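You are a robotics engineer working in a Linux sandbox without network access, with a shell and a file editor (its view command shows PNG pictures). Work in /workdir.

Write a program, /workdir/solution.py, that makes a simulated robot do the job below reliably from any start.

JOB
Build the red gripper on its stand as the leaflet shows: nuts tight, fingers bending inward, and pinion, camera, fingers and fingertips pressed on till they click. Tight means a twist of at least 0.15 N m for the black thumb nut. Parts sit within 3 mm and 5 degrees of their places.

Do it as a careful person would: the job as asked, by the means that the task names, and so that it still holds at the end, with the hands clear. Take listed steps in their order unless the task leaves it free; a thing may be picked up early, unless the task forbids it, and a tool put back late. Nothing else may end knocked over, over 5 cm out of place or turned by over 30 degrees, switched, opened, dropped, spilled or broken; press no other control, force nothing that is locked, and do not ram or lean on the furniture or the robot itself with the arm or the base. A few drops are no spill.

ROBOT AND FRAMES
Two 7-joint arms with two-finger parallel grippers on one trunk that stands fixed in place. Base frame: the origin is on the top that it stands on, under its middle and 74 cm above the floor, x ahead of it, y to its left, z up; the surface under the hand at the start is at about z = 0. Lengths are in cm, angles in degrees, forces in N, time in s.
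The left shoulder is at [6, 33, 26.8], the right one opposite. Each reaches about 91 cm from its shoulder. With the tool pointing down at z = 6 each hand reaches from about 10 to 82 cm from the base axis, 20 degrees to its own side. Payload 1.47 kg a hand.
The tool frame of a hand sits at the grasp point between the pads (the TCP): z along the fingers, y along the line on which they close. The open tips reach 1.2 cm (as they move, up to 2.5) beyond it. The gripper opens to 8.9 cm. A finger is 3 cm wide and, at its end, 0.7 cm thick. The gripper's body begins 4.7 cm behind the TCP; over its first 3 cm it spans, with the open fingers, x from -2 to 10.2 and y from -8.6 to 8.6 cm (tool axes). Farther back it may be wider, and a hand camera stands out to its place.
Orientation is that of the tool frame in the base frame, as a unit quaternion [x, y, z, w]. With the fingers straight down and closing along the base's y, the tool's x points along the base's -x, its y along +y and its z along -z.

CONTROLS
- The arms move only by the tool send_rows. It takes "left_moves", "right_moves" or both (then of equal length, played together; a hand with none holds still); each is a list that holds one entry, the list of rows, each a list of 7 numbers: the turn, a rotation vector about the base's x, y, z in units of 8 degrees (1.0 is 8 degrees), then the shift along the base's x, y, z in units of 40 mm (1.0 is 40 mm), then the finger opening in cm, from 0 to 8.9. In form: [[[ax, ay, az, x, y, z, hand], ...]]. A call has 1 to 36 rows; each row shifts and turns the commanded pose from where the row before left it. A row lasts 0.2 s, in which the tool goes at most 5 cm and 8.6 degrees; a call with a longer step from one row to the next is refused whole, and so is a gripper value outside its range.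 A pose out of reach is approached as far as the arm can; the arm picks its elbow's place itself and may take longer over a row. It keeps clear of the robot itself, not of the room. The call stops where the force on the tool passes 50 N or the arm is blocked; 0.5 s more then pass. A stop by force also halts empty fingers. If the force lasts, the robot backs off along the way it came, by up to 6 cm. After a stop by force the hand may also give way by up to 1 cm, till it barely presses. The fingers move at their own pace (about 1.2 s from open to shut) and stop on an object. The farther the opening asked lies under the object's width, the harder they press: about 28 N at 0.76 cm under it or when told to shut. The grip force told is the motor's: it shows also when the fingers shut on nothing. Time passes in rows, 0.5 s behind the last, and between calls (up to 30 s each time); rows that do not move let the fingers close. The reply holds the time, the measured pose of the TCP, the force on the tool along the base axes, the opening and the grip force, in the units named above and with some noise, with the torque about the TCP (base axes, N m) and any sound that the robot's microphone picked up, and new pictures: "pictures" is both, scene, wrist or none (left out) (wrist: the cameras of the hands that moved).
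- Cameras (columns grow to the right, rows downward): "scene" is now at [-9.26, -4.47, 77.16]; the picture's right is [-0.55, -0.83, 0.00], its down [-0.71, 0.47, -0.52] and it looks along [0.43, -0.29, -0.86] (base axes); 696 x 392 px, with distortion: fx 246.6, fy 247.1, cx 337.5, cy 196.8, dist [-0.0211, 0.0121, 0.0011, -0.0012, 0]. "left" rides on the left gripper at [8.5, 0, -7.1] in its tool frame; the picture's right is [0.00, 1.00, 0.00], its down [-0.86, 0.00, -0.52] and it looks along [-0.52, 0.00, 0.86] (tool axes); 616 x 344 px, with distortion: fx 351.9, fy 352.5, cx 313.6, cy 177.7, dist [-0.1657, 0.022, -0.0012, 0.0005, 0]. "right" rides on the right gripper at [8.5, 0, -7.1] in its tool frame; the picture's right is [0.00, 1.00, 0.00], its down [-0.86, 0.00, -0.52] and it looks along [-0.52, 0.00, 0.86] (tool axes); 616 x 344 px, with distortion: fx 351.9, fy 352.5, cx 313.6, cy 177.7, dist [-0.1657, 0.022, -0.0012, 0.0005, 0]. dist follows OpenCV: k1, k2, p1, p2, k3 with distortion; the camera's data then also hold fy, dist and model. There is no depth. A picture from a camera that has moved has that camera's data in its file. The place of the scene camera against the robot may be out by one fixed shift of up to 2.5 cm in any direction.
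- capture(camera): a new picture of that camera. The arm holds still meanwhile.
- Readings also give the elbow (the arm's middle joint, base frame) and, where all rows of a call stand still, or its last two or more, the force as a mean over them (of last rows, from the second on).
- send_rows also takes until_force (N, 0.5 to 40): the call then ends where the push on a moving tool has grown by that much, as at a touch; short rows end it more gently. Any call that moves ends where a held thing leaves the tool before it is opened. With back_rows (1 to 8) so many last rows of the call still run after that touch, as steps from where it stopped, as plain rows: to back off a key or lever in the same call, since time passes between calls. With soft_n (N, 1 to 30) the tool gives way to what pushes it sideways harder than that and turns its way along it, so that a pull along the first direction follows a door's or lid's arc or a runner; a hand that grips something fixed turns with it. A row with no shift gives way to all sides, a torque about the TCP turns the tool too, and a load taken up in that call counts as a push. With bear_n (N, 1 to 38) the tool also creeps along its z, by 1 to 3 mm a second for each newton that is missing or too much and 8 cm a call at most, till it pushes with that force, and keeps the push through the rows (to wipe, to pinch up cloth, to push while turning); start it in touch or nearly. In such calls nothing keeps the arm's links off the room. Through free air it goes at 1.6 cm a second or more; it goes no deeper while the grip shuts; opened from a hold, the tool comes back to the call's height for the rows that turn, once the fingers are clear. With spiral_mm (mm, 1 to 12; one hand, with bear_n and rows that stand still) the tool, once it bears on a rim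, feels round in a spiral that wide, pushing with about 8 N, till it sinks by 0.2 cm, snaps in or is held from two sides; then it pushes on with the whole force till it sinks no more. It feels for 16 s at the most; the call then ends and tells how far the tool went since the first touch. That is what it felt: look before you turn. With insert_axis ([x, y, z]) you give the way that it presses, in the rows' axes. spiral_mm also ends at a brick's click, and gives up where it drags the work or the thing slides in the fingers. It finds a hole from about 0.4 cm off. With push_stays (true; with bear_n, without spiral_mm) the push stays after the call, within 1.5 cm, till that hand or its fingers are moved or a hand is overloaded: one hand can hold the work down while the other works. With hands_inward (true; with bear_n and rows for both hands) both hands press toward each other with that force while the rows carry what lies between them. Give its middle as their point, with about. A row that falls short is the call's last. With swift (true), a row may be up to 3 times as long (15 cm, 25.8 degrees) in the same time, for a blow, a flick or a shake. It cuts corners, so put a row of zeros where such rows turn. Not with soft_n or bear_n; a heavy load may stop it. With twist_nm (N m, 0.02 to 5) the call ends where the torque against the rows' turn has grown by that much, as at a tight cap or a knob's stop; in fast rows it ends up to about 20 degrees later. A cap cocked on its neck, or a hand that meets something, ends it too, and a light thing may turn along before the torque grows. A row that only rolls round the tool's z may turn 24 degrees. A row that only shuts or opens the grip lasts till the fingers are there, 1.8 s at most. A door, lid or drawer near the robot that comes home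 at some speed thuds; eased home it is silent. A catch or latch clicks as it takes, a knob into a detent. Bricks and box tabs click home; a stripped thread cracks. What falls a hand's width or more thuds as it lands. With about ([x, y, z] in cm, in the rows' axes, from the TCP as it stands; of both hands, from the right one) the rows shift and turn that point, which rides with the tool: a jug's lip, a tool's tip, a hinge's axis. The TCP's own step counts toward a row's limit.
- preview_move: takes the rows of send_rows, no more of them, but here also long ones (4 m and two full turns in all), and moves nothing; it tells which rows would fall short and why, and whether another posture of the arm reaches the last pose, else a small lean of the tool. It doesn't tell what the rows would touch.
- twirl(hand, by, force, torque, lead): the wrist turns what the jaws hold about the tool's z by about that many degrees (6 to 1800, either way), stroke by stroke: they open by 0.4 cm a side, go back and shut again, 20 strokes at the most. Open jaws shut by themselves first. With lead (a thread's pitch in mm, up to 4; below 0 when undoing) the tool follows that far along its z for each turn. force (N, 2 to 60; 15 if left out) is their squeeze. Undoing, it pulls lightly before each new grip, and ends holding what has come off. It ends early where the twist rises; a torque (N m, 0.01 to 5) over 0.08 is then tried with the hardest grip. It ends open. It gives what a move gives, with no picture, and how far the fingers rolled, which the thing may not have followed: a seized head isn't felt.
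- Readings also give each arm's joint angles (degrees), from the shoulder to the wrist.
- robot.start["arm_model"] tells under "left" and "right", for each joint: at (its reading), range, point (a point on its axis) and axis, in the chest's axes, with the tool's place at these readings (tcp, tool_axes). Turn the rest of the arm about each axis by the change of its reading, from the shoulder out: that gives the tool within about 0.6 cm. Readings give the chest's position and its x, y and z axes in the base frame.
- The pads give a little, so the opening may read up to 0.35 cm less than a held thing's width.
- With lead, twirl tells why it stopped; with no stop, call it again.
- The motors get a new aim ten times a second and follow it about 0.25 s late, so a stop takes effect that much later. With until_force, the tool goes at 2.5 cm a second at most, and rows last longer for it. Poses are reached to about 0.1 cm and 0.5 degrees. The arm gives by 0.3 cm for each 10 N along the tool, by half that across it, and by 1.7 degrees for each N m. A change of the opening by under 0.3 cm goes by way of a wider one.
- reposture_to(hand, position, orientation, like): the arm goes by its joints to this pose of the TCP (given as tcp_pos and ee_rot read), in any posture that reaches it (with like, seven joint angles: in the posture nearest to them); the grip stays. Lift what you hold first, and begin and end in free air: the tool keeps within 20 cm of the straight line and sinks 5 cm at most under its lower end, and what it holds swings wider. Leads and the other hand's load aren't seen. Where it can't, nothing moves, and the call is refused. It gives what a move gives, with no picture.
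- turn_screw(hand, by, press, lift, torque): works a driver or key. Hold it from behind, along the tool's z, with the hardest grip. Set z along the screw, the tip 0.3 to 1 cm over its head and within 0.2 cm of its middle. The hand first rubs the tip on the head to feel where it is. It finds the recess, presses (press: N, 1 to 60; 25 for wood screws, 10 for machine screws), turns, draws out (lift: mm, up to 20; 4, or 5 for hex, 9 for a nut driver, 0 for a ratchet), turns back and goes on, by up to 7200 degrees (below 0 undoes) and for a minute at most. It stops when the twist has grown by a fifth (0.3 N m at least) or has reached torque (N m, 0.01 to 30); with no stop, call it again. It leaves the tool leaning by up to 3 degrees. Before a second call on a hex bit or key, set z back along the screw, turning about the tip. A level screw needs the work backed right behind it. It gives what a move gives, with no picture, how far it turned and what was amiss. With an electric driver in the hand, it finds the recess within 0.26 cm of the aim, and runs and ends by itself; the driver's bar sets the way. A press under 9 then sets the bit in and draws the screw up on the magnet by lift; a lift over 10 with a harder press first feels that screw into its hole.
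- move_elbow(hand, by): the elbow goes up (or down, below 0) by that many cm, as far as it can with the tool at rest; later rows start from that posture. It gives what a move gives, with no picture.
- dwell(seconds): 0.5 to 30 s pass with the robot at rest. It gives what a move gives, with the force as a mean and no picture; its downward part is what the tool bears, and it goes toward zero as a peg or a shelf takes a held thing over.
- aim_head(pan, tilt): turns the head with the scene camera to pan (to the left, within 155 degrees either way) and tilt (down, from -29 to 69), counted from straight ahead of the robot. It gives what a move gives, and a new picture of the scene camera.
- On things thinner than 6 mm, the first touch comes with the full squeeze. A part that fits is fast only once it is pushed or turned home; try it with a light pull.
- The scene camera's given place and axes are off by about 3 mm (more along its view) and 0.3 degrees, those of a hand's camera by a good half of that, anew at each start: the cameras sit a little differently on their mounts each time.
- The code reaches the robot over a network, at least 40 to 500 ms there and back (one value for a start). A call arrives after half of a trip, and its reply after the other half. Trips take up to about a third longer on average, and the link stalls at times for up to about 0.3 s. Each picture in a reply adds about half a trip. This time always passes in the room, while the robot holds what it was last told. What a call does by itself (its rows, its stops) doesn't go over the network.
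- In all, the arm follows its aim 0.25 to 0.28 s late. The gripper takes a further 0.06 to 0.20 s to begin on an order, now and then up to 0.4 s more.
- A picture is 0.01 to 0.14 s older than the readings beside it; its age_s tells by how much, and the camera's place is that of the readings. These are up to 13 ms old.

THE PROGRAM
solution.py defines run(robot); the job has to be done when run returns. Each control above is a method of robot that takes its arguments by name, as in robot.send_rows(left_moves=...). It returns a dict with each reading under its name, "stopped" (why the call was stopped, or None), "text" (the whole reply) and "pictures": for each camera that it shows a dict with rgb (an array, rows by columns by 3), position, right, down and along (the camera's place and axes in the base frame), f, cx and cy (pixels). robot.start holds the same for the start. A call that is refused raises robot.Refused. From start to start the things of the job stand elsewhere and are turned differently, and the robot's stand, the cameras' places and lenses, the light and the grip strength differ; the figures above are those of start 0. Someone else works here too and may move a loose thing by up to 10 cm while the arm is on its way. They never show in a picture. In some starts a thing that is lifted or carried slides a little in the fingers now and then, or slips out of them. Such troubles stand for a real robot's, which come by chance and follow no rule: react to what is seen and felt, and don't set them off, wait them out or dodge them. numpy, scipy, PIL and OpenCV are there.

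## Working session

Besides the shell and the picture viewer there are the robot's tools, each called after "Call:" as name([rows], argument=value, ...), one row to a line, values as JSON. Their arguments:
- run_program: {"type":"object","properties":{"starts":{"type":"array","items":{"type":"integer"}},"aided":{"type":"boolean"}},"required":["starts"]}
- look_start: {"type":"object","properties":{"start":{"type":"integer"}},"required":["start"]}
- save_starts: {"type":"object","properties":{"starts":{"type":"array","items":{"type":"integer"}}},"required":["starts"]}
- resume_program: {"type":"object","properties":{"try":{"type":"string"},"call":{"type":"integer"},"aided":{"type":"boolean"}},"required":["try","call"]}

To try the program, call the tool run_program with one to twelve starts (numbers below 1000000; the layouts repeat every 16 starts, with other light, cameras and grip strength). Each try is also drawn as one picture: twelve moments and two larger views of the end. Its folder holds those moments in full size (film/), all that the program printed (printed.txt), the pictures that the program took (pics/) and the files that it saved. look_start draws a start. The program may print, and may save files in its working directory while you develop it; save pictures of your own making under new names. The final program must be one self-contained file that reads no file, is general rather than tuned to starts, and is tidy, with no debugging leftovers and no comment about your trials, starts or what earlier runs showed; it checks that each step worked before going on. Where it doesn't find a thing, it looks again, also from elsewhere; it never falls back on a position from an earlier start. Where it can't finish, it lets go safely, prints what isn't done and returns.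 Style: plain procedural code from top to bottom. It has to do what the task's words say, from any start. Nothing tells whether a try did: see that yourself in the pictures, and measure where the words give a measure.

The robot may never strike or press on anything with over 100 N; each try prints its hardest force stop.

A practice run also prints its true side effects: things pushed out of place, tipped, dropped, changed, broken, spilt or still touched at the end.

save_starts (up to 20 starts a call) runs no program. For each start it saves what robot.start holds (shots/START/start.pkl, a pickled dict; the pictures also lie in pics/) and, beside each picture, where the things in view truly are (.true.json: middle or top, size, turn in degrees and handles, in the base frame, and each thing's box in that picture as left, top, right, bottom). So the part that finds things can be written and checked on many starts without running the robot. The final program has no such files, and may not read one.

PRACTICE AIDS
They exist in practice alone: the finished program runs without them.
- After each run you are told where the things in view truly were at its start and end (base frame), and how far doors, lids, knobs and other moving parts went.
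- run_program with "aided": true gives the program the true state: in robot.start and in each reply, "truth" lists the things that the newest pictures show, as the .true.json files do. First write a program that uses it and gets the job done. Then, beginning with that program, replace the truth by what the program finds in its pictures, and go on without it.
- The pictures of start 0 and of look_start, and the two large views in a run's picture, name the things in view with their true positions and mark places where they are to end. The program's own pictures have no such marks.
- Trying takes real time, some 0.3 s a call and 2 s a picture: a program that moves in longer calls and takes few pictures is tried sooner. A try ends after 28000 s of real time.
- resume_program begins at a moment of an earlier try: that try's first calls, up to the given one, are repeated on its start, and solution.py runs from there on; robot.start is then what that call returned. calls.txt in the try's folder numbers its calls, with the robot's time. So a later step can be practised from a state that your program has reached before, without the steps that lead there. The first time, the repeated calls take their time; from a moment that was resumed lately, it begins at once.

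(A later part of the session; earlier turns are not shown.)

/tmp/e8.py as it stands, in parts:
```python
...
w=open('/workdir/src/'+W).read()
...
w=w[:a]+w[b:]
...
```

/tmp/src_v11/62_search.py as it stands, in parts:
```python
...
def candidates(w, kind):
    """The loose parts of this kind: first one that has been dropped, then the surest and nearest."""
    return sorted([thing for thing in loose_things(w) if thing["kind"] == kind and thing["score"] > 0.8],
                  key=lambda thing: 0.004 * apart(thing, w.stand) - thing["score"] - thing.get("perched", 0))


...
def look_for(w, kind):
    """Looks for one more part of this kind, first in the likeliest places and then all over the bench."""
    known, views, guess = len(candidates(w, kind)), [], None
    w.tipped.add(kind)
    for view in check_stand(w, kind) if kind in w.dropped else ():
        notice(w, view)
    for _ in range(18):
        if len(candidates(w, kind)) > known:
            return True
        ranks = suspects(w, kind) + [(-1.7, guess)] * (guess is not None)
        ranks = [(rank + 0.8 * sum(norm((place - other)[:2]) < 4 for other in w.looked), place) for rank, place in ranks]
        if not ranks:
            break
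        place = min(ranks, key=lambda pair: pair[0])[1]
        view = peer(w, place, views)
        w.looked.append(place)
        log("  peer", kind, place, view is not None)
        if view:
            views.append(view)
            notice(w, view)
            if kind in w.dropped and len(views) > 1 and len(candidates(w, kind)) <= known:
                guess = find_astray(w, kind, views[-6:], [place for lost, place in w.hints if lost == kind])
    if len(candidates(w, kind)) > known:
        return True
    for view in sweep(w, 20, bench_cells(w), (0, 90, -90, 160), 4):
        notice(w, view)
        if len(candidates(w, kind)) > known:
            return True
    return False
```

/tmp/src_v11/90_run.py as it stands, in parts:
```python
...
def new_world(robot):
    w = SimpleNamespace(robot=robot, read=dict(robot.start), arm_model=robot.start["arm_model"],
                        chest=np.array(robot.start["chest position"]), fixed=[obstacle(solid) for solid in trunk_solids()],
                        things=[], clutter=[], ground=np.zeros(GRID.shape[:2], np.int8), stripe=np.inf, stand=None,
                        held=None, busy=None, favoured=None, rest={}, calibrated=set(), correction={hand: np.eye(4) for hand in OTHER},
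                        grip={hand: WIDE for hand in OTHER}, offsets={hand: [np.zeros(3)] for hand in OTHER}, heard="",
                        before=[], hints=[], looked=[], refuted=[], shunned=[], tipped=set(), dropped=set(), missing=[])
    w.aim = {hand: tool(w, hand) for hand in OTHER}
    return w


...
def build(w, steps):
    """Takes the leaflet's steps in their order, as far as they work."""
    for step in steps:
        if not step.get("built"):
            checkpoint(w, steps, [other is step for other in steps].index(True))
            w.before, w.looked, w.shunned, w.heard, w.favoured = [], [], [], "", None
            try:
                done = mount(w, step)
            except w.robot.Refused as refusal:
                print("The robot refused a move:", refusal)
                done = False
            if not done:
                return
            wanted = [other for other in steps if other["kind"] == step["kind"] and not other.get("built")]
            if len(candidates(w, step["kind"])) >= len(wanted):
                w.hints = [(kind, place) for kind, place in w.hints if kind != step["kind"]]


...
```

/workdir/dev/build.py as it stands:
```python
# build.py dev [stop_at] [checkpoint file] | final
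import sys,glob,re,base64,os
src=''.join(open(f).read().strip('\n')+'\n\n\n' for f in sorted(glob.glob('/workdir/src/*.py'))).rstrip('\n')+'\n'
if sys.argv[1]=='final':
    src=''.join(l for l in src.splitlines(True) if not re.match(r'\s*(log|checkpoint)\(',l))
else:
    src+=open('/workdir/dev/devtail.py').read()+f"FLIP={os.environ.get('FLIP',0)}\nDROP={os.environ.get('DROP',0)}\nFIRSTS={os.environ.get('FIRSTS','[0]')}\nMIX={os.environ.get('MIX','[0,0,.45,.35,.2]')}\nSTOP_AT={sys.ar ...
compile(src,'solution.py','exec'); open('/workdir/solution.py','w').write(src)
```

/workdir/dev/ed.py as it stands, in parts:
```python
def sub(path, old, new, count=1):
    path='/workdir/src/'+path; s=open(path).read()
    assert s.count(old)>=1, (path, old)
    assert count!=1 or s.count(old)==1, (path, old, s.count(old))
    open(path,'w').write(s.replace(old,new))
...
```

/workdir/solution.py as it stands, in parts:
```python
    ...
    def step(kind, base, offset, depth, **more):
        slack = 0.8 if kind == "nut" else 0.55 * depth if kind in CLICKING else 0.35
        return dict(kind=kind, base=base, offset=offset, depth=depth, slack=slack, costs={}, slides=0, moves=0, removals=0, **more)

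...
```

```bash
cd /workdir && grep -n "STEP 7" -A70 runs/036_start227/log.txt | cut -c1-170 | head -90; sed -n 296,328p src/65_work.py
```

```text
144:553 #258 === STEP 7 pinion cpu 122.948
145-553 #258 fetch pinion right [ 18.496 -17.713] 0.000 1.198 (0 0 -15 0 0) [ 49 -16   0 170   3  41   4] True 13.839 1.425
146-572 #269   seen (([ 18.454 -17.676] 1.234 0.520))
147-578 #270   down False [-0.012 -0.031  0.092]
148-579 #271   grip 1.960 28.200 (0.000 0.000 -0.200)
149-579 #272   load pinion [ 0.084 -0.003  0.     0.     0.     0.   ] 0.515
150-582 #273 STOP send_rows stopped in row 7 (right hand): the held thing left the tool; the commanded pose is now the measured one
151-582 #273 LOST pinion [ 19.615 -16.435   9.637]
152-594 #281   astray? pinion [ 19.022 -17.146   0.981] [-0.546  0.833  0.094] 1.082 0.417 0 3
153-619 #289   likeliest pinion ((89 0.640 0.640) (90 0.680 0.680))
154-619 #289   inspected pinion [ 19.035 -17.102   0.884] [-0.569  0.822  0.   ] 0.676 4
155-619 #289 fetch pinion right [ 19.28  -17.456] 90.000 1.300 (0 0 -15 0.900 0) [ 62 -19   0 175 -24  34 -41] False 31.019 3.122
156-627 #292   stand [ 29.369 -28.071   0.008] [-0.01   0.026  0.008 -0.    -0.     0.027] 0.571
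157-627 #292   perched [ 0.087 -0.067] 0.461
158-627 #292   seen (([ 19.389 -17.518] 1.300 0.681))
159-633 #293   down False [-0.007  0.015  0.073]
160-635 #294   grip 1.910 28.100 (-0.200 -0.400 0.700)
161-635 #295   load pinion [ 0.192  0.048  0.    -0.    -0.    -0.   ] 0.357
162-637 #296 set down pinion [20. -6.  0.] 0.000 35.200 [  31   22    0  138   46   70 -161] -3.351 -14.586
163-642 #298   load pinion [-0.003 -0.     0.     0.     0.     0.   ] 0.367
164-647 #299   down True [ 0.028 -0.047 -0.211]
165-662 #309   astray? pinion [ 19.285 -17.921   0.875] [-0.957 -0.123  0.263] 0.818 0.323 2 4
166-685 #317   likeliest pinion ((48 0.450 -0.360) (90 0.170 -0.280))
167-685 #317   inspected pinion [ 19.005 -17.642   0.494] [ 0.999 -0.034  0.   ] -0.283 4
168-696 #323   astray? pinion [ 19.206 -17.981   0.878] [-0.709  0.292  0.641] 0.583 0.143 2 3
169-708 #325   peer pinion [ 19.285 -17.921   0.875] True
170-711 #327   peer pinion [20.   -6.    0.43] True
171-720 #329   peer pinion [ 19.285 -17.921   0.875] True
172-728 #331   peer pinion [20.   -6.    0.43] True
173-737 #333   peer pinion [ 28.285 -17.921   0.875] True
174-748 #335   peer pinion [ 10.285 -17.921   0.875] True
175-761 #337   peer pinion [ 19.285 -26.921   0.875] True
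176-775 #339   peer pinion [29.   -6.    0.43] True
177-785 #341   peer pinion [20.    3.    0.43] True
178-785 #341   astray? pinion [32.971  8.523 11.194] [0.263 0.655 0.708] 0.802 0.315 0 7
179-796 #343   peer pinion [32.971  8.523 11.194] True
180-796 #343   astray? pinion [32.734  8.506 10.938] [0.426 0.758 0.494] 0.691 0.289 1 2
181-808 #345   peer pinion [32.734  8.506 10.938] True
182-822 #347   peer pinion [11.   -6.    0.43] True
183-834 #349   peer pinion [29.858 17.481  0.   ] True
184-848 #351   peer pinion [ 19.285 -17.921   0.875] True
185-861 #353   peer pinion [35.523 20.443  0.   ] True
186-874 #355   peer pinion [20.   -6.    0.43] True
187-885 #357   peer pinion [ 28.285 -17.921   0.875] True
188-897 #359   peer pinion [ 10.285 -17.921   0.875] True
189-1031 #419 fetch pinion right [19.946 -6.296] 0.000 1.346 (0 0 0 0 0) [  62   -5    0  163    0   22 -134] True 11.185 4.000
190-1050 #426   seen (([20.007 -6.008] 0.944 0.474))
191-1056 #427   down False [ 0.12  -0.016 -0.001]
192-1057 #428   grip 1.950 27.400 (-0.800 -0.200 -0.300)
193-1057 #429   load pinion [ 0.024 -0.011  0.    -0.    -0.     0.   ] 0.494
194-1060 #430 bring [ 29.429 -28.058  15.023] [ 12 -36   0 172   0  44  11] 3.383 0.461
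195-1065 #433   stand [ 29.35  -28.045   0.017] [-0.026 -0.019  0.017  0.002 -0.     0.018] 0.572
196-1065 #433   built servo [-0.039 -0.028  0.    -0.   ] 0.774
197-1065 #433   load pinion [-0.016  0.    -0.    -0.     0.     0.   ] 0.520
198-1066 #435   stand [ 29.331 -28.074   0.041] [ 0.029 -0.019  0.041  0.002 -0.     0.017] 0.522
199-1066 #435   load pinion [-0.01  0.    0.   -0.    0.    0.  ] 0.512
200-1069 #436   sink 4 [0.054 0.059 0.752] (-0.800 1.600 -0.600) (0.030 0.010 -0.030) True 
201-1071 #437 STOP send_rows stopped in row 2 (right hand): it sank and bears again, or is held from two sides; the commanded pose is now the measured one
202-1071 #437   spiral [-0.056 -0.021  0.012] heard: snap (right joints allow a turn about the tool's z of: [200.0, -230.0] the right tool went since the first touch: [-0
203-1074 #440   stand [ 29.348 -28.051   0.022] [-0.023  0.017  0.022  0.002  0.     0.009] 0.555
204-1074 #440   built pinion [ 0.029 -0.035  0.    -0.   ] 0.522
205-1074 #440   fastened True True
206-1074 #440 === STEP 8 slider cpu 336.769
207-1074 #440 fetch slider right [20.28  14.555] 0.000 1.290 (0 0 0 0 0) [ 73  22   0 123   0  35 -61] True 10.074 3.423
208-1094 #450   seen (([20.37  14.505] 1.101 0.660))
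209-1101 #452   down False [-0.004 -0.009  0.046]
210-1103 #453   grip 1.210 27.800 (-0.600 -0.900 0.300)
211-1103 #454   load slider [ 0.046  0.008 -0.     0.    -0.    -0.145] 0.484
212-1105 #455 bring [ 29.344 -24.435  15.844] [ 20 -35   0 170   0  45 -70] 2.363 0.725
213-1107 #457   stand [ 29.384 -28.102   0.007] [ 0.05   0.036  0.007 -0.002  0.    -0.1  ] 0.668
214-1107 #457   built deck [ 0.004  0.011 -0.     0.048] 0.740
    if thing.get("perched") and not sight_perched(w, view, thing):
        w.shunned.append((hand, stance["top_angles"]))
        lose(w, thing)
        return None
    seen = [thing] if thing.get("perched") else [part for part in notice(w, view) if part["kind"] == kind and apart(part, thing) < 1.5]
    log("  seen", [(t["pose"][:2, 3], t.get("score"), t.get("support")) for t in seen])
    if not seen:
        doubt(thing)
        w.refuted.append(thing)
        w.shunned.append((hand, stance["top_angles"]))
        return None
    seen[0]["pose"] = same_end_up(kind, seen[0]["pose"], thing["pose"])
    exact = plan_pick(w, step, seen[0], stance)
    if exact and exact["total"] < stance["total"] + 4 and np.abs(exact["top_angles"] - joints(w, hand)).max() < 35:
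        return exact if grasp(w, seen[0], exact, exact["direct"] and lies_home(step, seen[0])) else None
    if norm(seen[0]["pose"] - thing["pose"]).max() < 0.2:
        w.shunned.append((hand, stance["top_angles"]))
    return None


def push_out(w, thing, stance):
    hand = stance["hand"]
    log("push", thing["kind"], hand, thing["pose"][:2, 3], stance["shove"], stance["pose"][:3, 2], stance["angles"], stance["room"])
    if hover(w, stance):
        set_grip(w, hand, 0)
        if descend(w, stance) < 0.45:
            glide(w, hand, nudge(stance["shove"]) @ stance["pose"], 0.4, until_force=5)
            log("  pushed", tool(w, hand)[:3, 3] - stance["pose"][:3, 3], w.read["stopped"])
            thing["pose"] = nudge(0.93 * (tool(w, hand) - stance["pose"])[:3, 3] * [1, 1, 0]) @ thing["pose"]
            add_thing(w, thing).update(merit=0.9, sharpness=0)
        w.shunned.append((hand, stance["top_angles"]))
        withdraw(w, stance)
```

```bash
cd /workdir && cat src/55_find.py
```

```text
# ---------------------------------------------------------------- telling things from the bench

SCALE = 8


def shadow_of(solid, eye):
    """The outline on the bench that a solid covers as seen from the eye."""
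    corners = solid.reshape(-1, 3)
    return eye[:2] + (corners[:, :2] - eye[:2]) * (eye[2] / np.maximum(eye[2] - corners[:, 2:], 0.3))


def paint(mask, low, scale, outlines):
    for outline in outlines:
        cv2.fillConvexPoly(mask, cv2.convexHull(np.int32((outline - low) * scale * 8)), 1, shift=3)
    return mask


def grown(mask, size):
    return cv2.dilate(np.uint8(mask), cv2.getStructuringElement(cv2.MORPH_ELLIPSE, (2 * size + 1, 2 * size + 1))) > 0


def smoothed(values, weight, size):
    """The local weighted mean, which falls back on the overall mean where there is little weight."""
    shrink = lambda a: cv2.GaussianBlur(cv2.resize(a, None, fx=0.25, fy=0.25, interpolation=cv2.INTER_AREA), (0, 0), size / 4)
    weight = np.float32(weight)
    total, mean = values * weight[..., None], np.average(values, axis=(0, 1), weights=weight + 1e-9)
    wide = (cv2.blur(shrink(total), (25, 25)) + 1e-3 * mean) / (cv2.blur(shrink(weight), (25, 25)) + 1e-3)[..., None]
    return cv2.resize((shrink(total) + 0.03 * wide) / (shrink(weight) + 0.03)[..., None], values.shape[1::-1])


def open_bench(w, view, points):
    """Which of these points on the bench the view shows well enough, with nothing of the robot or the room before them."""
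    eye, local = view["pose"][:3, 3], carry(inverse(view["pose"]), points)
    seen = (local[:, 2] > 0.5 * norm(local)) & on_bench(w, points, 1.2)
    for planes, pose in view["blockers"]:
        back = inverse(pose)
        seen[seen] = ~hidden(planes, carry(back, local[seen]), back[:3, 3], 0.22)
    seen[seen] = ~hidden([thing["planes"] for thing in w.fixed if thing["low"][2] < 40], points[seen], eye, 0.35)
    rays = (points - eye) / norm(points - eye)[:, None]
    for ball in view.get("arms", ()):
        seen &= (norm(np.cross(ball[:3] - eye, rays)) > ball[3]) | (rays @ (ball[:3] - eye) < 0)
    return seen


def morph(mask, how, size):
    return cv2.morphologyEx(np.uint8(mask), how, np.ones((size, size), np.uint8)) > 0


def tints_of(light, blue, green):
    """The colours that these shades have, when given against the bench's own."""
    grey = (blue > -0.5) & (blue < 0.2) & (np.abs(green + 0.03) < 0.18)
    return {"red": (blue < -0.55) & (green < 0.2 * blue), "green": (green > 0.14) & (blue > -1.5 * green),
            "yellow": (blue < -0.55) & (green > -0.08 * blue) & (green < -0.6 * blue),
            "purple": (green < -0.15) & (blue > -0.1), "grey": grey, "dark": grey & (light < -0.2)}


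def lay_flat(w, view, scale=SCALE, spread=1.25):
    """The view as a map of the bench: each spot's shades against the bench's own, what stands out and what is seen."""
    eye, (height, width) = view["pose"][:3, 3], view["rgb"].shape[:2]
    radius = max(spread * eye[2], 28)
    rim = on_level(view, [(u * width, v * height) for u in (0, 0.5, 1) for v in (0, 0.5, 1)], 0)[:, :2]
    low, high = np.maximum(rim.min(0), eye[:2] - radius), np.minimum(rim.max(0), eye[:2] + radius)
    x, y = np.meshgrid(*[np.arange(a, max(b, a + 8), 1 / scale) for a, b in zip(low, high)])
    points = np.dstack([x, y, 0 * x])
    spots, coarse = project(view, points), points[::3, ::3]
    seen = open_bench(w, view, coarse.reshape(-1, 3)).reshape(coarse.shape[:2]).repeat(3, 0).repeat(3, 1)[:len(x), :x.shape[1]]
    seen &= in_picture(view, spots, 1) & (norm(points[..., :2] - eye[:2]) < radius)
    built = [thing for thing in w.things if thing.get("built")]
    drift = stand_drift(w, view) if built else np.eye(4)
    covers = [outline for thing in built for outline in outlines_of(thing["kind"], drift @ thing["pose"], eye)]
    seen &= ~grown(paint(np.zeros(seen.shape, np.uint8), low, scale, covers), int(0.25 * scale))

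    view["light"] = shades(view["rgb"], 0.45)[..., 0].copy()
    shade = sample(shades(view["rgb"], 0.8), spots)
    plain = seen & (np.abs(shade - w.bench_shade[view.get("hand")]) < [0.55, 0.09, 0.045]).all(-1)
    for size, limits in ((4, [0.25, 0.09, 0.045]), (1.5, [0.16, 0.07, 0.04]), (1, 9)):
        ground = smoothed(shade, ~grown(~plain, 1), size * scale)
        plain = seen & (np.abs(shade - ground) < limits).all(-1)
    shade -= ground
    light, blue, green = sample(view["light"], spots) - ground[..., 0], shade[..., 1], shade[..., 2]
    hue = np.hypot(blue / np.where(blue > 0, 0.2, 0.115), green / 0.1)
    hue *= hue > 0.3 * cv2.dilate(hue, np.ones((5, 5), np.uint8))
    odd = seen & (np.hypot(light / np.where(light > 0, 0.22, 0.5), hue) > 1)

    across = carry(inverse(w.bench), points)[..., 1]
    pale = odd & (blue < -0.65) & (green > 0.1) & (light > -0.2)
    band = np.abs(across - w.stripe) < 2
    stripe = np.median(shade[band & pale], axis=0) if (band & pale).sum() > 12 * scale ** 2 else np.array([0.1, -1.1, 0.3])
    share = np.clip(shade @ stripe / (stripe @ stripe), 0, 1.12)
    painted = band & odd & (np.abs(shade - share[..., None] * stripe) < [0.27, 0.12, 0.08]).all(-1)
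    painted &= grown(painted & (share > 0.6), 2)
    odd &= ~painted
    odd &= ~morph(grown(painted, 1), cv2.MORPH_OPEN, 7) | morph(odd, cv2.MORPH_OPEN, 3)
    odd = morph(morph(odd, cv2.MORPH_CLOSE, 3), cv2.MORPH_OPEN, 3)
    return dict(view=view, low=low, scale=scale, points=points, seen=seen, bare=seen & ~odd & ~painted, odd=odd,
                painted=painted & ~odd, tints=tints_of(light, blue, green), pale=across[pale],
                blockers=[(SHAPES[thing["kind"]]["planes"], drift @ thing["pose"]) for thing in built])


def stand_drift(w, view):
    """The small shift between the stand's known place and where this view shows it."""
    if clear_sight(w, view, carry(w.stand["pose"], STAND["solids"][0][1])).sum() < 2:
        return np.eye(4)
    pose, support = fit_standing([view], STAND, w.stand["pose"], built_blockers(w, w.stand), (0.2, 0.2, 0.2), (4, 2, 1.5))
    return pose @ inverse(w.stand["pose"]) if support > 0.4 else np.eye(4)


def on_map(flat, layer, points):
    spots = (points[..., :2] - flat["low"]) * flat["scale"]
    inside = ((spots >= 0) & (spots < flat["seen"].shape[::-1])).all(-1)
    return inside & (sample(np.uint8(layer) * 255, spots) > 127)


def learn_bench(w, views):
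    """The bench's colour in each hand's camera, and where its painted line runs, so that neither is taken for a thing."""
    for hand in OTHER:
        pictures = [view["rgb"] for view in views if view["hand"] == hand] + [w.robot.start["pictures"][hand]["rgb"]]
        shade = np.vstack([shades(rgb, 1.5)[::4, ::4].reshape(-1, 3) for rgb in pictures])
        w.bench_shade[hand] = np.median(shade[shade[:, 1] >= np.percentile(shade[:, 1], 75)], axis=0)
    across = np.concatenate([lay_flat(w, view, 3)["pale"] for view in views])
    counts, edges = np.histogram(across, np.arange(w.bounds[0, 1], w.bounds[1, 1], 0.25))
    w.stripe = edges[np.convolve(counts, np.ones(7), "same").argmax()] + 0.125


def covered_map(w, layers):
    """A map in the bench's frame: 1 where something covers the bench, -1 where a picture shows it bare, else 0."""
    x, y = np.meshgrid(np.arange(-170, 170, 0.5), np.arange(w.bounds[0, 1], w.bounds[1, 1] + 12, 0.5))
    points, covered = carry(w.bench, np.dstack([x, y, 0 * x])), np.zeros(x.shape, np.float32)
    for flats in layers:
        covered[np.any([on_map(flat, flat["odd"], points) for flat in flats], axis=0)] = 1
        covered[np.any([on_map(flat, flat["bare"] | flat["painted"], points) for flat in flats], axis=0)] = -1
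    return points, covered


def covered_rectangles(w, points, covered, length, depth, yaws, count):
    """The poses of the rectangles of this size that fit the covered patches best, with the share that is covered."""
    grid = np.dstack([*np.mgrid[-26:26.1:0.5, -26:26.1:0.5][::-1], np.zeros((105, 105))])
    scores = []
    for yaw in yaws:
        outside = (np.abs(carry(frame(yaw=-yaw), grid)[..., :2]) - [length / 2, depth / 2]).max(-1)
        total = lambda layer, mask: cv2.filter2D(np.float32(layer), -1, np.float32(mask), borderType=cv2.BORDER_CONSTANT)
        scores.append((total(np.minimum(covered, 3 * covered), outside < 0)
                       + total(covered < 0, (outside > 0) & (outside < 2))) / (outside < 0).sum())
    score, turn = np.max(scores, axis=0), np.argmax(scores, axis=0)
    for _ in range(count):
        best = np.unravel_index(score.argmax(), score.shape)
        yield frame(*points[best], yaw_of(w.bench) + yaws[turn[best]]), score[best]
        score[norm(points - points[best]) < 0.8 * length] = -9


def find_leaflets(w, views):
    flats = [lay_flat(w, view, 4, 1.6) for view in views]
    points, covered = covered_map(w, [[lay_flat(w, view, 2, 2.2) for view in w.overviews], flats])
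    for pose, share in covered_rectangles(w, points, covered, 42.6, 18.6, np.arange(-30, 31, 1.5), 3):
        if share > 0.5:
            pose = fit_standing(views, LEAFLET, pose @ frame(y=-9.3), spread=(1, 1, 2), reaches=(9, 6, 4))[0]
            w.fixed.append(obstacle(LEAFLET["solids"][0], pose))


def find_stand(w, views):
    """The pose of the gripper's stand, or None."""
    points, covered = covered_map(w, [[lay_flat(w, view, 4, 1.4) for view in views]])
    best, most = None, 0.55
    for pose, share in covered_rectangles(w, points, covered, 17.2, 11.3, np.arange(-90, 90, 3.0), 4):
        corners = carry(pose, STAND["solids"][0][1])
        nearest = sorted(views, key=lambda view: (-clear_sight(w, view, corners).sum(), norm(view["pose"][:3, 3] - pose[:3, 3])))
        for view, turn in [(view, turn) for view in nearest[:2] for turn in (0, 180)]:
            found, support = fit_standing([view], STAND, pose @ frame(yaw=turn), reaches=(8, 6, 4, 3, 2, 1.5))
            if share > 0.3 and support > most:
                best, most = found, support
    return best


def weight_centre(kind):
    return np.r_[SHAPES[kind]["corners"][:, :2].mean(0), SHAPES[kind]["points"][:, 2].mean()]


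def resting_poses(kind):
    """The ways in which a part can lie on the bench, upright first."""
    corners, middle, poses = SHAPES[kind]["corners"], weight_centre(kind), [np.eye(4)]
    for plane in faces(corners):
        down, base = plane[:3], corners[np.abs(corners @ plane[:3] + plane[3]) < 0.02]
        pose = np.eye(4)
        pose[:3, :3] = Rotation.align_vectors([[0, 0, -1]], [down])[0].as_matrix()
        pose[2, 3] = -plane[3]
        outline = cv2.convexHull(np.float32(carry(pose, base)[:, :2]))
        steady = cv2.pointPolygonTest(outline, tuple(map(float, carry(pose, middle)[:2])), True) > (-0.1 if kind in ROUND else 0.1)
        alike = [-known[2, :3] for known in poses]
        if kind in TWO_WAY:
            alike += [known * [-1, -1, 1] for known in alike]
        if kind in REVERSIBLE:
            alike += [-known for known in alike]
        if steady and all(abs(down[2] - known[2]) > 0.08 if kind in ROUND else down @ known < 0.97 for known in alike):
            poses.append(pose)
    return poses


RESTS = {kind: resting_poses(kind) for kind in TINTS}


def outlines_of(kind, pose, eye):
    return [shadow_of(carry(pose, solid), eye) for solid in SHAPES[kind]["solids"]]


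def middle_of(kind, pose):
    corners = SHAPES[kind]["corners"]
    return carry(pose, (corners.min(0) + corners.max(0)) / 2)


def sure_outlines(kind, pose, eye):
    """The outlines that are sure to stand out; a sleeve's sides mirror the bench."""
    if kind == "sleeve" and abs(pose[2, 2]) > 0.99:
        return [shadow_of(max(carry(pose, SHAPES[kind]["solids"][0]), key=lambda end: end[0, 2]), eye)]
    return outlines_of(kind, pose, eye)


def likeness(patch, kind, pose):
    """How well the part's outline at this pose agrees with the patch of the map."""
    sure, whole = (paint(np.zeros(patch["blob"].shape, np.uint8), patch["low"], SCALE, outlines(kind, pose, patch["eye"])) > 0
                   for outlines in (sure_outlines, outlines_of))
    shown = sure & ~patch["unseen"]
    if shown.sum() < max(0.4 * sure.sum(), 10):
        return 0.0
    spill = (patch["blob"] & grown(whole, 7) & ~grown(whole, 2)).sum()
    return patch[kind][shown].sum() / (shown.sum() + 1.5 * spill) * (shown.sum() / sure.sum()) ** 0.5


def placings(patch, kind, rest):
    """The few poses of a part, resting in this way, that cover the patch best."""
    upright = rest[2, 2] > 0.99
    yaws = [0] if kind in ROUND and abs(rest[2, 2]) > 0.99 else range(0, 180 if upright and kind in TWO_WAY else 360, 10)
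    spot, found = np.argwhere(patch["blob"]).mean(0)[::-1] / SCALE + patch["low"], []
    for yaw in yaws:
        pose = frame(yaw=yaw) @ rest
        middle = middle_of(kind, pose)
        shrink = 1 - middle[2] / patch["eye"][2]
        pose = frame(*(patch["eye"][:2] + (spot - patch["eye"][:2]) * shrink - middle[:2])) @ pose
        outlines = sure_outlines(kind, pose, patch["eye"])
        shrink = 1 - (2 * middle[2] if kind == "sleeve" else middle[2]) / patch["eye"][2]
        low, high = np.vstack(outlines).min(0) - 0.8, np.vstack(outlines).max(0) + 0.8
        size = np.int32((high - low) * SCALE)[::-1]
        if (size > patch["blob"].shape).any():
            return []
        mask = paint(np.zeros(size, np.uint8), low, SCALE, outlines)
        fringe = np.float32(grown(mask, 5) & ~grown(mask, 1))
        score = (cv2.matchTemplate(patch[kind], np.float32(mask), cv2.TM_CCORR)
                 - 0.5 * cv2.matchTemplate(np.float32(patch["blob"]), fringe, cv2.TM_CCORR)) / mask.sum()
        best, at = cv2.minMaxLoc(score)[1::2]
        found.append((best, frame(*((patch["low"] + np.array(at) / SCALE - low) * shrink)) @ pose))
    peaks = []
    for (before, _), (score, pose), (after, _) in zip(found[-1:] + found, found, found[1:] + found[:1]):
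        if score >= max(before, after):
            middle = middle_of(kind, pose)[:2]
            peaks.append((score, frame(*middle, 0, 5 * (after - before) / (2 * score - before - after + 1e-6)) @ frame(*-middle) @ pose))
    peaks.sort(key=lambda pair: -pair[0])
    return [pose for score, pose in peaks[:4] if score > max(0.3, peaks[0][0] - 0.15)]


def markings(flat, kind, pose, trust=1.0):
    """Above 0 where the picture shows the marks that set this part apart from others of its size, below 0 where not.

    Glare can spoil the marks; trust tells how much it counts that they are missing."""
    view, eye = flat["view"], flat["view"]["pose"][:3, 3]
    light = lambda points: sample(view["light"], project(view, carry(pose, points)))
    tinted = lambda tint, points: on_map(flat, flat["tints"][tint], shadow_of(carry(pose, points), eye)).mean()
    if pose[2, 2] < 0.99:
        return 0.0
    steps = [(np.median(light(first)) - np.median(light(second)), low, high) for first, second, low, high in CONTRASTS.get(kind, ())]
    if kind == "sleeve" and tinted("grey", ring(0.5, 2.19)) < 0.5:
        return -0.7
    if steps:
        misses = sum(min(0.6, 4 * max(0, low - step, step - high)) for step, low, high in steps)
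        return 0.2 * (kind == "camera") - trust * misses
    if kind == "pinion":
        teeth = np.abs(np.fft.rfft(light(loop(circle(0.96, corners=96), 0.86))))[16:25].max() / 48
        return np.clip(3 * teeth - 0.1, -0.1 * trust, 0.25)
    if kind == "driver":
        fins = np.abs(np.fft.rfft(light(np.linspace([0, -1.6, 3.16], [0, 1.6, 3.16], 48))))[7:10].max() / 24
        sides = max(tinted("green", np.linspace([x, -1.4, 1.2], [x, 1.4, 1.2], 9)) for x in (-0.58, 0.58))
        top = tinted("green", np.linspace([0, -1.4, 3.16], [0, 1.4, 3.16], 9))
        return np.clip(3 * fins + 0.7 * sides - 0.2, -0.2 * trust, 0.25) - trust * top
    if kind == "servo":
        return -0.3 * trust * (tinted("dark", loop(rectangle(-1.5, 0, -0.7, 0.7), 3.36)) < 1)
    return 0.0


def favour(w, kind):
    """The benefit of the doubt for a kind of part that a whole search has failed to find."""
    return 0.2 * (kind == w.favoured)


def name_blob(w, flat, blob):
    """The part that explains this blob best, or None."""
    rows, columns = np.nonzero(blob)
    area, margin = len(rows) / SCALE ** 2, int((2.5 + 0.35 * np.sqrt(len(rows)) / SCALE) * SCALE)
    corner = np.array([columns.min(), rows.min()]) - margin
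    cut = lambda layer: np.pad(layer, margin)[rows.min():rows.max() + 2 * margin, columns.min():columns.max() + 2 * margin]
    patch = dict(blob=cut(blob), unseen=~cut(flat["bare"] | flat["odd"]), low=flat["low"] + corner / SCALE, eye=flat["view"]["pose"][:3, 3])
    sharpness = flat["view"]["focal"][0] / norm(flat["points"][blob].mean(0) - patch["eye"])
    best, scores, reaches = None, {}, (max(0.3 * sharpness, 3), max(0.15 * sharpness, 2), 1.5, 1.5)
    for kind in TINTS:
        tinted = np.any([flat["tints"][tint] for tint in TINTS[kind]], axis=0)
        size = np.sort(np.ptp(SHAPES[kind]["corners"], axis=0))
        if tinted[blob].mean() < 0.25 or not 0.2 * size[0] * size[1] < area < 7 * size[1] * size[2] + 6:
            continue
        patch[kind] = np.float32(cut(np.where(flat["odd"], np.where(blob & tinted, 1, 0.1), 0)
                                     + flat["bare"] * (-0.3 if kind in ("sleeve", "driver") else -1)))
        for rest in RESTS[kind] if kind in w.tipped else RESTS[kind][:1]:
            for pose in placings(patch, kind, rest):
                if likeness(patch, kind, pose) < 0.3:
                    continue
                pose, support = fit_standing([flat["view"]], SHAPES[kind], pose, flat["blockers"], reaches=reaches)
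                score = (0.5 * likeness(patch, kind, pose) + support + markings(flat, kind, pose) + favour(w, kind)
                         - 0.08 * (rest[2, 2] < 0.99))
                scores[kind] = max(score, scores.get(kind, 0))
                if best is None or score > best["score"]:
                    best = dict(kind=kind, pose=pose, scores=scores, score=score, support=support, sharpness=sharpness)
    return best


def cover_of(flat, kind, pose):
    """The spots of the map that a part at this pose covers."""
    outlines = outlines_of(kind, pose, flat["view"]["pose"][:3, 3])
    return paint(np.zeros(flat["odd"].shape, np.uint8), flat["low"], flat["scale"], outlines) > 0


def parts_in(w, flat):
    """The parts that this map shows."""
    found, left = [], flat["odd"].copy()
    for _ in range(3):
        count, labels = cv2.connectedComponents(np.uint8(grown(left, 2) | flat["painted"] & grown(left, 7)))
        for label in range(1, count):
            blob = (labels == label) & left
            part = name_blob(w, flat, blob) if blob.sum() > 0.7 * SCALE ** 2 else None
            if part and part["score"] > 0.85 and part["support"] > 0.4:
                left &= ~grown(cover_of(flat, part["kind"], part["pose"]), 4)
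                found.append(part)
            else:
                left &= ~blob
        left = morph(left, cv2.MORPH_OPEN, 5)
    return found


# ---------------------------------------------------------------- keeping track of what is where

GRID = np.dstack([*np.mgrid[-80:110:0.5, -120:120:0.5], np.zeros((380, 480))])


def add_thing(w, thing):
    thing["obstacles"] = [obstacle(solid, thing["pose"]) for solid in SHAPES[thing["kind"]]["solids"]]
    w.things = [other for other in w.things if other is not thing] + [thing]
    return thing


def forget(w, thing):
    w.things = [other for other in w.things if other is not thing]


def among(thing, things):
    return any(thing is other for other in things)


def loose_things(w):
    return [thing for thing in w.things if not thing.get("built")]


def built_things(w):
    return [thing for thing in w.things if thing.get("built")]


def note_clutter(w, flat):
    """Marks on the ground map where the bench is bare (-1) and where something unnamed stands (1)."""
    named = np.any([cover_of(flat, thing["kind"], thing["pose"]) for thing in w.things], axis=0)
    strange = morph(flat["odd"] & ~grown(named, 5), cv2.MORPH_OPEN, 5)
    count, labels = cv2.connectedComponents(np.uint8(on_map(flat, strange, GRID)))
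    for label in range(1, count):
        blob = labels == label
        w.ground[blob & (w.ground == 0) if (w.ground[blob] > 0).any() else blob] = 1
    w.ground[on_map(flat, (flat["bare"] | flat["painted"]) & ~grown(strange, 1) | named, GRID)] = -1
    count, labels, stats = cv2.connectedComponentsWithStats(np.uint8(w.ground > 0))[:3]
    w.clutter = []
    for label in np.flatnonzero(stats[1:, cv2.CC_STAT_AREA] > 2) + 1:
        middle, size, yaw = cv2.minAreaRect(np.float32(GRID[labels == label][:, :2]))
        length, width = np.array(size) / 2 + 0.4
        w.clutter.append(obstacle(box(-length, length, -width, width, 0, min(10, 2.4 * min(length, width))), frame(*middle, 0, yaw)))


def follow(w, flat, thing):
    """The known part as this view shows it, fitted from its known pose."""
    view, kind = flat["view"], thing["kind"]
    sharpness = view["focal"][0] / norm(thing["pose"][:3, 3] - view["pose"][:3, 3])
    blockers = flat["blockers"] + [(SHAPES[other["kind"]]["planes"], other["pose"]) for other in w.things if other is not thing
                                   and not other.get("built") and norm(other["pose"][:3, 3] - thing["pose"][:3, 3]) < 10]
    pose, support = max((fit_standing([view], SHAPES[kind], thing["pose"], blockers, (1, 1, 10), (reach * sharpness, 4, 3, 2, 1.5))
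                         for reach in (0.25, 0.5)), key=lambda pair: pair[1])
    trust = 0.12 if kind == "sleeve" else 0.3 if kind == "servo" or thing["sharpness"] > 11 else 1
    score = 0.35 + support + markings(flat, kind, pose, trust) + favour(w, kind)
    return dict(kind=kind, pose=pose, support=support, score=score, scores={kind: score}, sharpness=sharpness)


def merit_of(part):
    """How much a sighting counts against others in the same place: more for a big part and for a close view."""
    return part["score"] + 0.025 * min(part["sharpness"], 20) + 0.035 * np.ptp(SHAPES[part["kind"]]["corners"], axis=0).max()


def apart(first, second):
    return norm((middle_of(first["kind"], first["pose"]) - middle_of(second["kind"], second["pose"]))[:2])


def lies_in(first, second):
    """Whether a good share of the first part would be inside the second."""
    points = carry(first["pose"], SHAPES[first["kind"]]["points"]) * [1, 1, 0.3] + [0, 0, 0.2]
    return (depth_in(SHAPES[second["kind"]]["planes"], carry(inverse(second["pose"]), points)) < 0).mean() > 0.2


def enter(w, part, fresh):
    """Adds a sighting to the list of loose things, unless a better one claims its place; fresh are those of the same view."""
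    part["score"] -= 0.1 * sum(thing["kind"] == part["kind"] and apart(thing, part) < 1.5
                               and abs(tilt_of(thing["pose"]) - tilt_of(part["pose"])) < 20 for thing in w.refuted)
    part["merit"] = merit_of(part)
    rivals = [thing for thing in loose_things(w) if apart(thing, part) < 1.4
              or apart(thing, part) < 12 and (lies_in(part, thing) or lies_in(thing, part))]
    stale = lambda thing: part["sharpness"] > 14 and thing["kind"] == part["kind"] and not among(thing, fresh)
    if part["score"] > 0.8 and all(stale(thing) or part["merit"] > thing["merit"] for thing in rivals):
        for thing in rivals:
            forget(w, thing)
        add_thing(w, part)


def notice(w, view):
    """Brings the list of loose things up to date with this view; returns the parts that it shows."""
    flat, found = lay_flat(w, view), []
    for thing in loose_things(w):
        cover = cover_of(flat, thing["kind"], thing["pose"])
        sight = clear_sight(w, view, carry(thing["pose"], SHAPES[thing["kind"]]["corners"])).mean()
        if thing.get("perched") or not cover.any() or sight < (0.45 if thing["kind"] in PLATES else 0.6):
            continue
        part = follow(w, flat, thing) if norm(thing["pose"][:3, 3] - view["pose"][:3, 3]) < 32 else None
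        bare = flat["odd"][cover].mean() < 0.15 and (flat["bare"] | flat["painted"])[cover].mean() > 0.6
        if bare and not (part and part["support"] > 0.45):
            forget(w, thing)
            w.hints.append((thing["kind"], thing["pose"][:3, 3]))
        elif part:
            thing["merit"] = min(thing["merit"], merit_of(part) + 0.2)
            if part["sharpness"] > 14:
                found.append(part)
    found += parts_in(w, flat)
    for part in found:
        enter(w, part, found)
    note_clutter(w, flat)
    return [part for part in found if among(part, w.things)]
```

```bash
cd /workdir && cp -r src /tmp/src_v12 && cat > /tmp/e.py <<'EOF'
exec(open('/workdir/dev/ed.py').read())
sub('62_search.py', '''    known, views, guess = len(candidates(w, kind)), [], None
''', '''    known, views, guess = min(len(candidates(w, kind)), w.wanted.count(kind) - 1), [], None
''')
sub('90_run.py', '''            w.before, w.looked, w.shunned, w.heard, w.favoured = [], [], [], "", None
''', '''            w.before, w.looked, w.shunned, w.heard, w.favoured = [], [], [], "", None
            w.wanted = [other["kind"] for other in steps if not other.get("built")]
''')
sub('90_run.py', '''            wanted = [other for other in steps if other["kind"] == step["kind"] and not other.get("built")]
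            if len(candidates(w, step["kind"])) >= len(wanted):
''', '''            if len(candidates(w, step["kind"])) >= w.wanted.count(step["kind"]) - 1:
''')
sub('90_run.py', '''dropped=set(), missing=[])''', '''dropped=set(), missing=[], wanted=[])''')
EOF
python3 /tmp/e.py && cat dev/ed.py && grep -n "def check_stand" -A32 src/61_astray.py && FLIP=1 python3 dev/build.py dev 8 && tail -8 solution.py | cut -c1-150
```

```text
def sub(path, old, new, count=1):
    path='/workdir/src/'+path; s=open(path).read()
    assert s.count(old)>=1, (path, old)
    assert count!=1 or s.count(old)==1, (path, old, s.count(old))
    open(path,'w').write(s.replace(old,new))
W='65_work.py'
152:def check_stand(w, kind):
153-    """Takes the pictures of the stand over again, and looks for a dropped part in what has changed."""
154-    views = []
155-    for earlier in w.before:
156-        use_arm(w, earlier["hand"])
157-        view = look_from(w, earlier["stance"])
158-        if view:
159-            views.append(compare(view, earlier))
160-    if len(views) > 1:
161-        find_astray(w, kind, views, [w.stand["pose"][:3, 3]])
162-    return views
163-
164-
165-def look_alikes(kind, pose):
166-    """The pose, and those others in which the part would fill about the same box."""
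167-    middle, size, poses = nudge(SHAPES[kind]["points"].mean(0)), np.ptp(SHAPES[kind]["corners"], axis=0), [pose]
168-    for turn in Rotation.create_group("O"):
169-        other = pose @ middle @ nudge(turn=turn.as_rotvec(degrees=True)) @ inverse(middle)
170-        if np.abs(np.abs(turn.apply(size)) - size).max() < 0.3 and not any(alike(kind, other, known) for known in poses):
171-            poses.append(other)
172-    return poses
173-
174-
175-def settled(kind, pose):
176-    """The nearest pose in which the part would lie still on something level; on the bench, if that is near."""
177-    up = max((RESTS[kind] @ np.array(symmetries(kind))[:, None]).reshape(-1, 4, 4)[:, 2, :3], key=lambda up: up @ pose[2, :3])
178-    middle, turn = nudge(middle_of(kind, pose)), Rotation.align_vectors([[0, 0, 1]], [pose[:3, :3] @ up])[0]
179-    pose = middle @ nudge(turn=turn.as_rotvec(degrees=True)) @ inverse(middle) @ pose
180-    bottom = carry(pose, SHAPES[kind]["corners"])[:, 2].min()
181-    return raised(pose, -bottom * (bottom < 0.6))
182-
183-
184-def end_marks(w, views, kind, pose):
        w.dropped.add('pinion'); w.held['in_hand'] = turned_over('pinion', w.held['in_hand']); set_down(w, step); log('FLIPPED')
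    return _mount2(w, step)
FLIP=1
DROP=0
FIRSTS=[0]
MIX=[0,0,.45,.35,.2]
STOP_AT=8
RESUME=None
```

Call:
run_program(starts=[112,109,110,111], aided=true)

```text
start 112: the program ran to its end; ended at 585 s after 284 calls; force stops 0; side effects: none; picture: runs/037_start112/film.png
truly, at the start (base frame, cm): servo motor middle [19.5, -9.5, 2.5], turned -153.0 degrees; motor driver middle [21.5, -25.8, 1.6], turned 85.0 degrees; spacer sleeve middle [9.6, -46.5, 1.1], turned 87.0 degrees; spacer sleeve middle [37.4, -14.5, 1.1], turned -113.0 degrees; spacer sleeve middle [17.0, -25.0, 1.1], turned 29.0 degrees; spacer sleeve middle [22.5, -42.8, 1.1], turned 40.0 degrees; guide deck middle [36.5, -24.6, 0.8], turned -79.0 degrees; slotted cover middle [29.6, -90.4, 0.7], turned -5.0 degrees; toothed slider middle [21.9, -31.7, 1.6], turned 37.0 degrees; toothed slider middle [43.5, -71.9, 1.6], turned 148.0 degrees; black thumb nut middle [36.0, -55.4, 1.0], turned -125.0 degrees; black thumb nut middle [19.8, -72.2, 1.0], turned 57.0 degrees; black thumb nut middle [39.0, -40.5, 1.0], turned 45.0 degrees; black thumb nut middle [10.4, -42.2, 1.0], turned -1.0 degrees; brass pinion middle [31.1, -7.0, 0.5], turned 81.0 degrees; gripper finger middle [20.4, -57.9, 2.9], turned -70.0 degrees
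truly, at the end (base frame, cm): servo motor middle [29.3, -47.0, 4.9], turned -91.0 degrees; motor driver middle [29.2, -51.6, 4.0], turned 90.0 degrees; spacer sleeve middle [26.2, -54.2, 4.9], turned 86.0 degrees; spacer sleeve middle [32.4, -54.3, 4.9], turned -55.0 degrees; spacer sleeve middle [26.2, -41.7, 4.9], turned 10.0 degrees; spacer sleeve middle [32.4, -41.8, 4.9], turned 175.0 degrees; guide deck middle [29.3, -48.1, 6.8], turned -90.0 degrees; slotted cover middle [29.6, -90.4, 0.7], turned -5.0 degrees; toothed slider middle [21.9, -31.7, 1.6], turned 37.0 degrees; black thumb nut middle [36.0, -55.4, 1.0], turned -125.0 degrees; black thumb nut middle [19.8, -72.2, 1.0], turned 57.0 degrees; black thumb nut middle [39.0, -40.5, 1.0], turned 45.0 degrees; brass pinion middle [29.3, -48.0, 7.1], turned -174.0 degrees; gripper finger middle [20.4, -57.9, 2.9], turned -70.0 degrees; gripper finger middle [13.6, -69.4, 2.9], turned -13.0 degrees; rubber fingertip middle [19.7, -79.3, 1.0], turned 123.0 degrees

start 109: the program ran to its end; ended at 1226 s after 533 calls; force stops 0; side effects: none; picture: runs/037_start109/film.png
truly, at the start (base frame, cm): servo motor middle [22.5, -13.3, 2.5], turned -83.0 degrees; motor driver middle [38.7, -23.6, 1.6], turned 71.0 degrees; spacer sleeve middle [35.9, 9.3, 1.1], turned 152.0 degrees; spacer sleeve middle [19.5, -6.4, 1.1], turned 171.0 degrees; spacer sleeve middle [28.4, -16.9, 1.1], turned 90.0 degrees; spacer sleeve middle [13.8, -12.9, 1.1], turned -3.0 degrees; guide deck middle [35.0, -8.0, 0.8], turned -89.0 degrees; slotted cover middle [40.2, -48.8, 0.7], turned -85.0 degrees; toothed slider middle [10.6, -5.8, 1.6], turned 63.0 degrees; toothed slider middle [27.1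, -57.7, 1.6], turned 166.0 degrees; black thumb nut middle [13.1, -22.9, 1.0], turned -115.0 degrees; black thumb nut middle [41.8, -35.0, 1.0], turned 60.0 degrees; black thumb nut middle [28.4, -48.3, 1.0], turned -103.0 degrees; brass pinion middle [17.7, -23.7, 0.5], turned -69.0 degrees; gripper finger middle [34.9, -61.8, 2.9], turned -26.0 degrees; rubber fingertip middle [51.8, -51.5, 1.0], turned 45.0 degrees
truly, at the end (base frame, cm): servo motor middle [29.4, -27.0, 4.9], turned -90.0 degrees; motor driver middle [29.3, -31.6, 4.0], turned 90.0 degrees; spacer sleeve middle [32.4, -34.1, 4.9], turned -48.0 degrees; spacer sleeve middle [26.2, -34.2, 4.9], turned -168.0 degrees; spacer sleeve middle [32.4, -21.8, 4.9], turned 61.0 degrees; spacer sleeve middle [26.2, -21.8, 4.9], turned 50.0 degrees; guide deck middle [29.4, -28.0, 6.8], turned -90.0 degrees; slotted cover middle [40.2, -48.8, 0.7], turned -85.0 degrees; toothed slider middle [10.6, -5.8, 1.6], turned 63.0 degrees; toothed slider middle [27.1, -57.7, 1.6], turned 166.0 degrees; black thumb nut middle [13.1, -22.9, 1.0], turned -115.0 degrees; black thumb nut middle [20.7, -48.9, 1.0], turned -53.0 degrees; black thumb nut middle [28.4, -48.3, 1.0], turned -103.0 degrees; brass pinion middle [29.4, -28.1, 7.1], turned 144.0 degrees; gripper finger middle [34.9, -61.8, 2.9], turned -26.0 degrees; rubber fingertip middle [51.8, -51.5, 1.0], turned 45.0 degrees

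start 110: the program ran to its end; ended at 2521 s after 940 calls; force stops 0; side effects: none; picture: runs/037_start110/film.png
truly, at the start (base frame, cm): servo motor middle [5.7, 14.5, 2.5], turned -93.0 degrees; motor driver middle [10.7, 7.9, 1.6], turned -105.0 degrees; spacer sleeve middle [10.3, 2.2, 1.1], turned 152.0 degrees; spacer sleeve middle [36.9, 14.5, 1.1], turned 89.0 degrees; spacer sleeve middle [-3.2, 21.4, 1.1], turned 87.0 degrees; guide deck middle [21.1, 25.1, 0.8], turned -105.0 degrees; slotted cover middle [28.6, -15.8, 0.7], turned -159.0 degrees; toothed slider middle [4.9, -15.1, 1.6], turned 98.0 degrees; black thumb nut middle [-1.4, 10.7, 1.0], turned 168.0 degrees; black thumb nut middle [17.2, -34.9, 1.0], turned 148.0 degrees; black thumb nut middle [35.8, 7.1, 1.0], turned 17.0 degrees; black thumb nut middle [22.7, -6.8, 1.0], turned -176.0 degrees; gripper finger middle [22.9, -29.0, 2.9], turned 76.0 degrees; rubber fingertip middle [10.7, -21.2, 1.0], turned 166.0 degrees; gripper finger middle [36.7, -26.4, 2.9], turned -87.0 degrees; rubber fingertip middle [26.8, 2.2, 1.0], turned 121.0 degrees
truly, at the end (base frame, cm): servo motor middle [19.3, 8.0, 4.9], turned -89.0 degrees; spacer sleeve middle [22.4, 0.7, 4.9], turned -121.0 degrees; spacer sleeve middle [22.4, 13.1, 4.9], turned 62.0 degrees; guide deck middle [19.3, 6.9, 6.8], turned -90.0 degrees; slotted cover middle [28.6, -15.8, 0.7], turned -159.0 degrees; toothed slider middle [17.6, 42.9, 1.6], turned -65.0 degrees; toothed slider middle [4.9, -15.1, 1.6], turned 98.0 degrees; black thumb nut middle [17.2, -34.9, 1.0], turned 148.0 degrees; black thumb nut middle [22.7, -6.8, 1.0], turned -176.0 degrees; brass pinion middle [19.3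, 7.0, 7.1], turned -171.0 degrees; gripper finger middle [22.9, -29.0, 2.9], turned 76.0 degrees; rubber fingertip middle [10.7, -21.2, 1.0], turned 166.0 degrees; gripper finger middle [36.7, -26.4, 2.9], turned -87.0 degrees; rubber fingertip middle [26.8, 2.2, 1.0], turned 121.0 degrees; gripper leaflet middle [50.0, 4.0, 13.3], turned -87.0 degrees; tennis ball middle [35.8, 44.5, 3.7], turned -90.0 degrees

start 111: the program ran to its end; ended at 651 s after 294 calls; force stops 0; side effects: none; picture: runs/037_start111/film.png
truly, at the start (base frame, cm): servo motor middle [29.6, 3.1, 2.5], turned 175.0 degrees; motor driver middle [35.3, 24.0, 1.6], turned -107.0 degrees; spacer sleeve middle [43.6, 25.4, 1.1], turned 99.0 degrees; spacer sleeve middle [47.1, 18.8, 1.1], turned 82.0 degrees; spacer sleeve middle [61.0, 43.0, 1.1], turned 159.0 degrees; spacer sleeve middle [13.3, 22.2, 1.1], turned 23.0 degrees; guide deck middle [35.6, 45.0, 0.8], turned 106.0 degrees; slotted cover middle [18.6, -25.2, 0.7], turned 18.0 degrees; toothed slider middle [47.9, 28.1, 1.6], turned -54.0 degrees; toothed slider middle [18.4, 17.1, 1.6], turned 68.0 degrees; black thumb nut middle [27.5, 32.0, 1.0], turned -27.0 degrees; black thumb nut middle [-6.9, -6.0, 1.0], turned 174.0 degrees; black thumb nut middle [31.3, 9.1, 1.0], turned 65.0 degrees; black thumb nut middle [8.4, -10.2, 1.0], turned -132.0 degrees; brass pinion middle [46.9, 37.9, 0.5], turned 129.0 degrees; gripper finger middle [46.3, 12.1, 2.9], turned -31.0 degrees
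truly, at the end (base frame, cm): servo motor middle [30.0, 16.7, 4.9], turned -135.0 degrees; motor driver middle [26.7, 13.4, 4.0], turned -135.0 degrees; spacer sleeve middle [35.8, 18.2, 4.9], turned 19.0 degrees; spacer sleeve middle [27.0, 9.5, 4.9], turned 74.0 degrees; guide deck middle [29.2, 16.0, 6.8], turned 44.0 degrees; slotted cover middle [18.6, -25.2, 0.7], turned 18.0 degrees; toothed slider middle [47.9, 28.1, 1.6], turned -54.0 degrees; toothed slider middle [18.4, 17.1, 1.6], turned 68.0 degrees; black thumb nut middle [27.5, 32.0, 1.0], turned -27.0 degrees; black thumb nut middle [-6.9, -6.0, 1.0], turned 174.0 degrees; black thumb nut middle [31.3, 9.1, 1.0], turned 65.0 degrees; black thumb nut middle [8.4, -10.2, 1.0], turned -132.0 degrees; brass pinion middle [29.3, 16.0, 7.1], turned -145.0 degrees; gripper finger middle [46.3, 12.1, 2.9], turned -31.0 degrees; rubber fingertip middle [7.5, 12.7, 1.0], turned -121.0 degrees; gripper finger middle [13.9, -5.5, 2.9], turned 44.0 degrees
```

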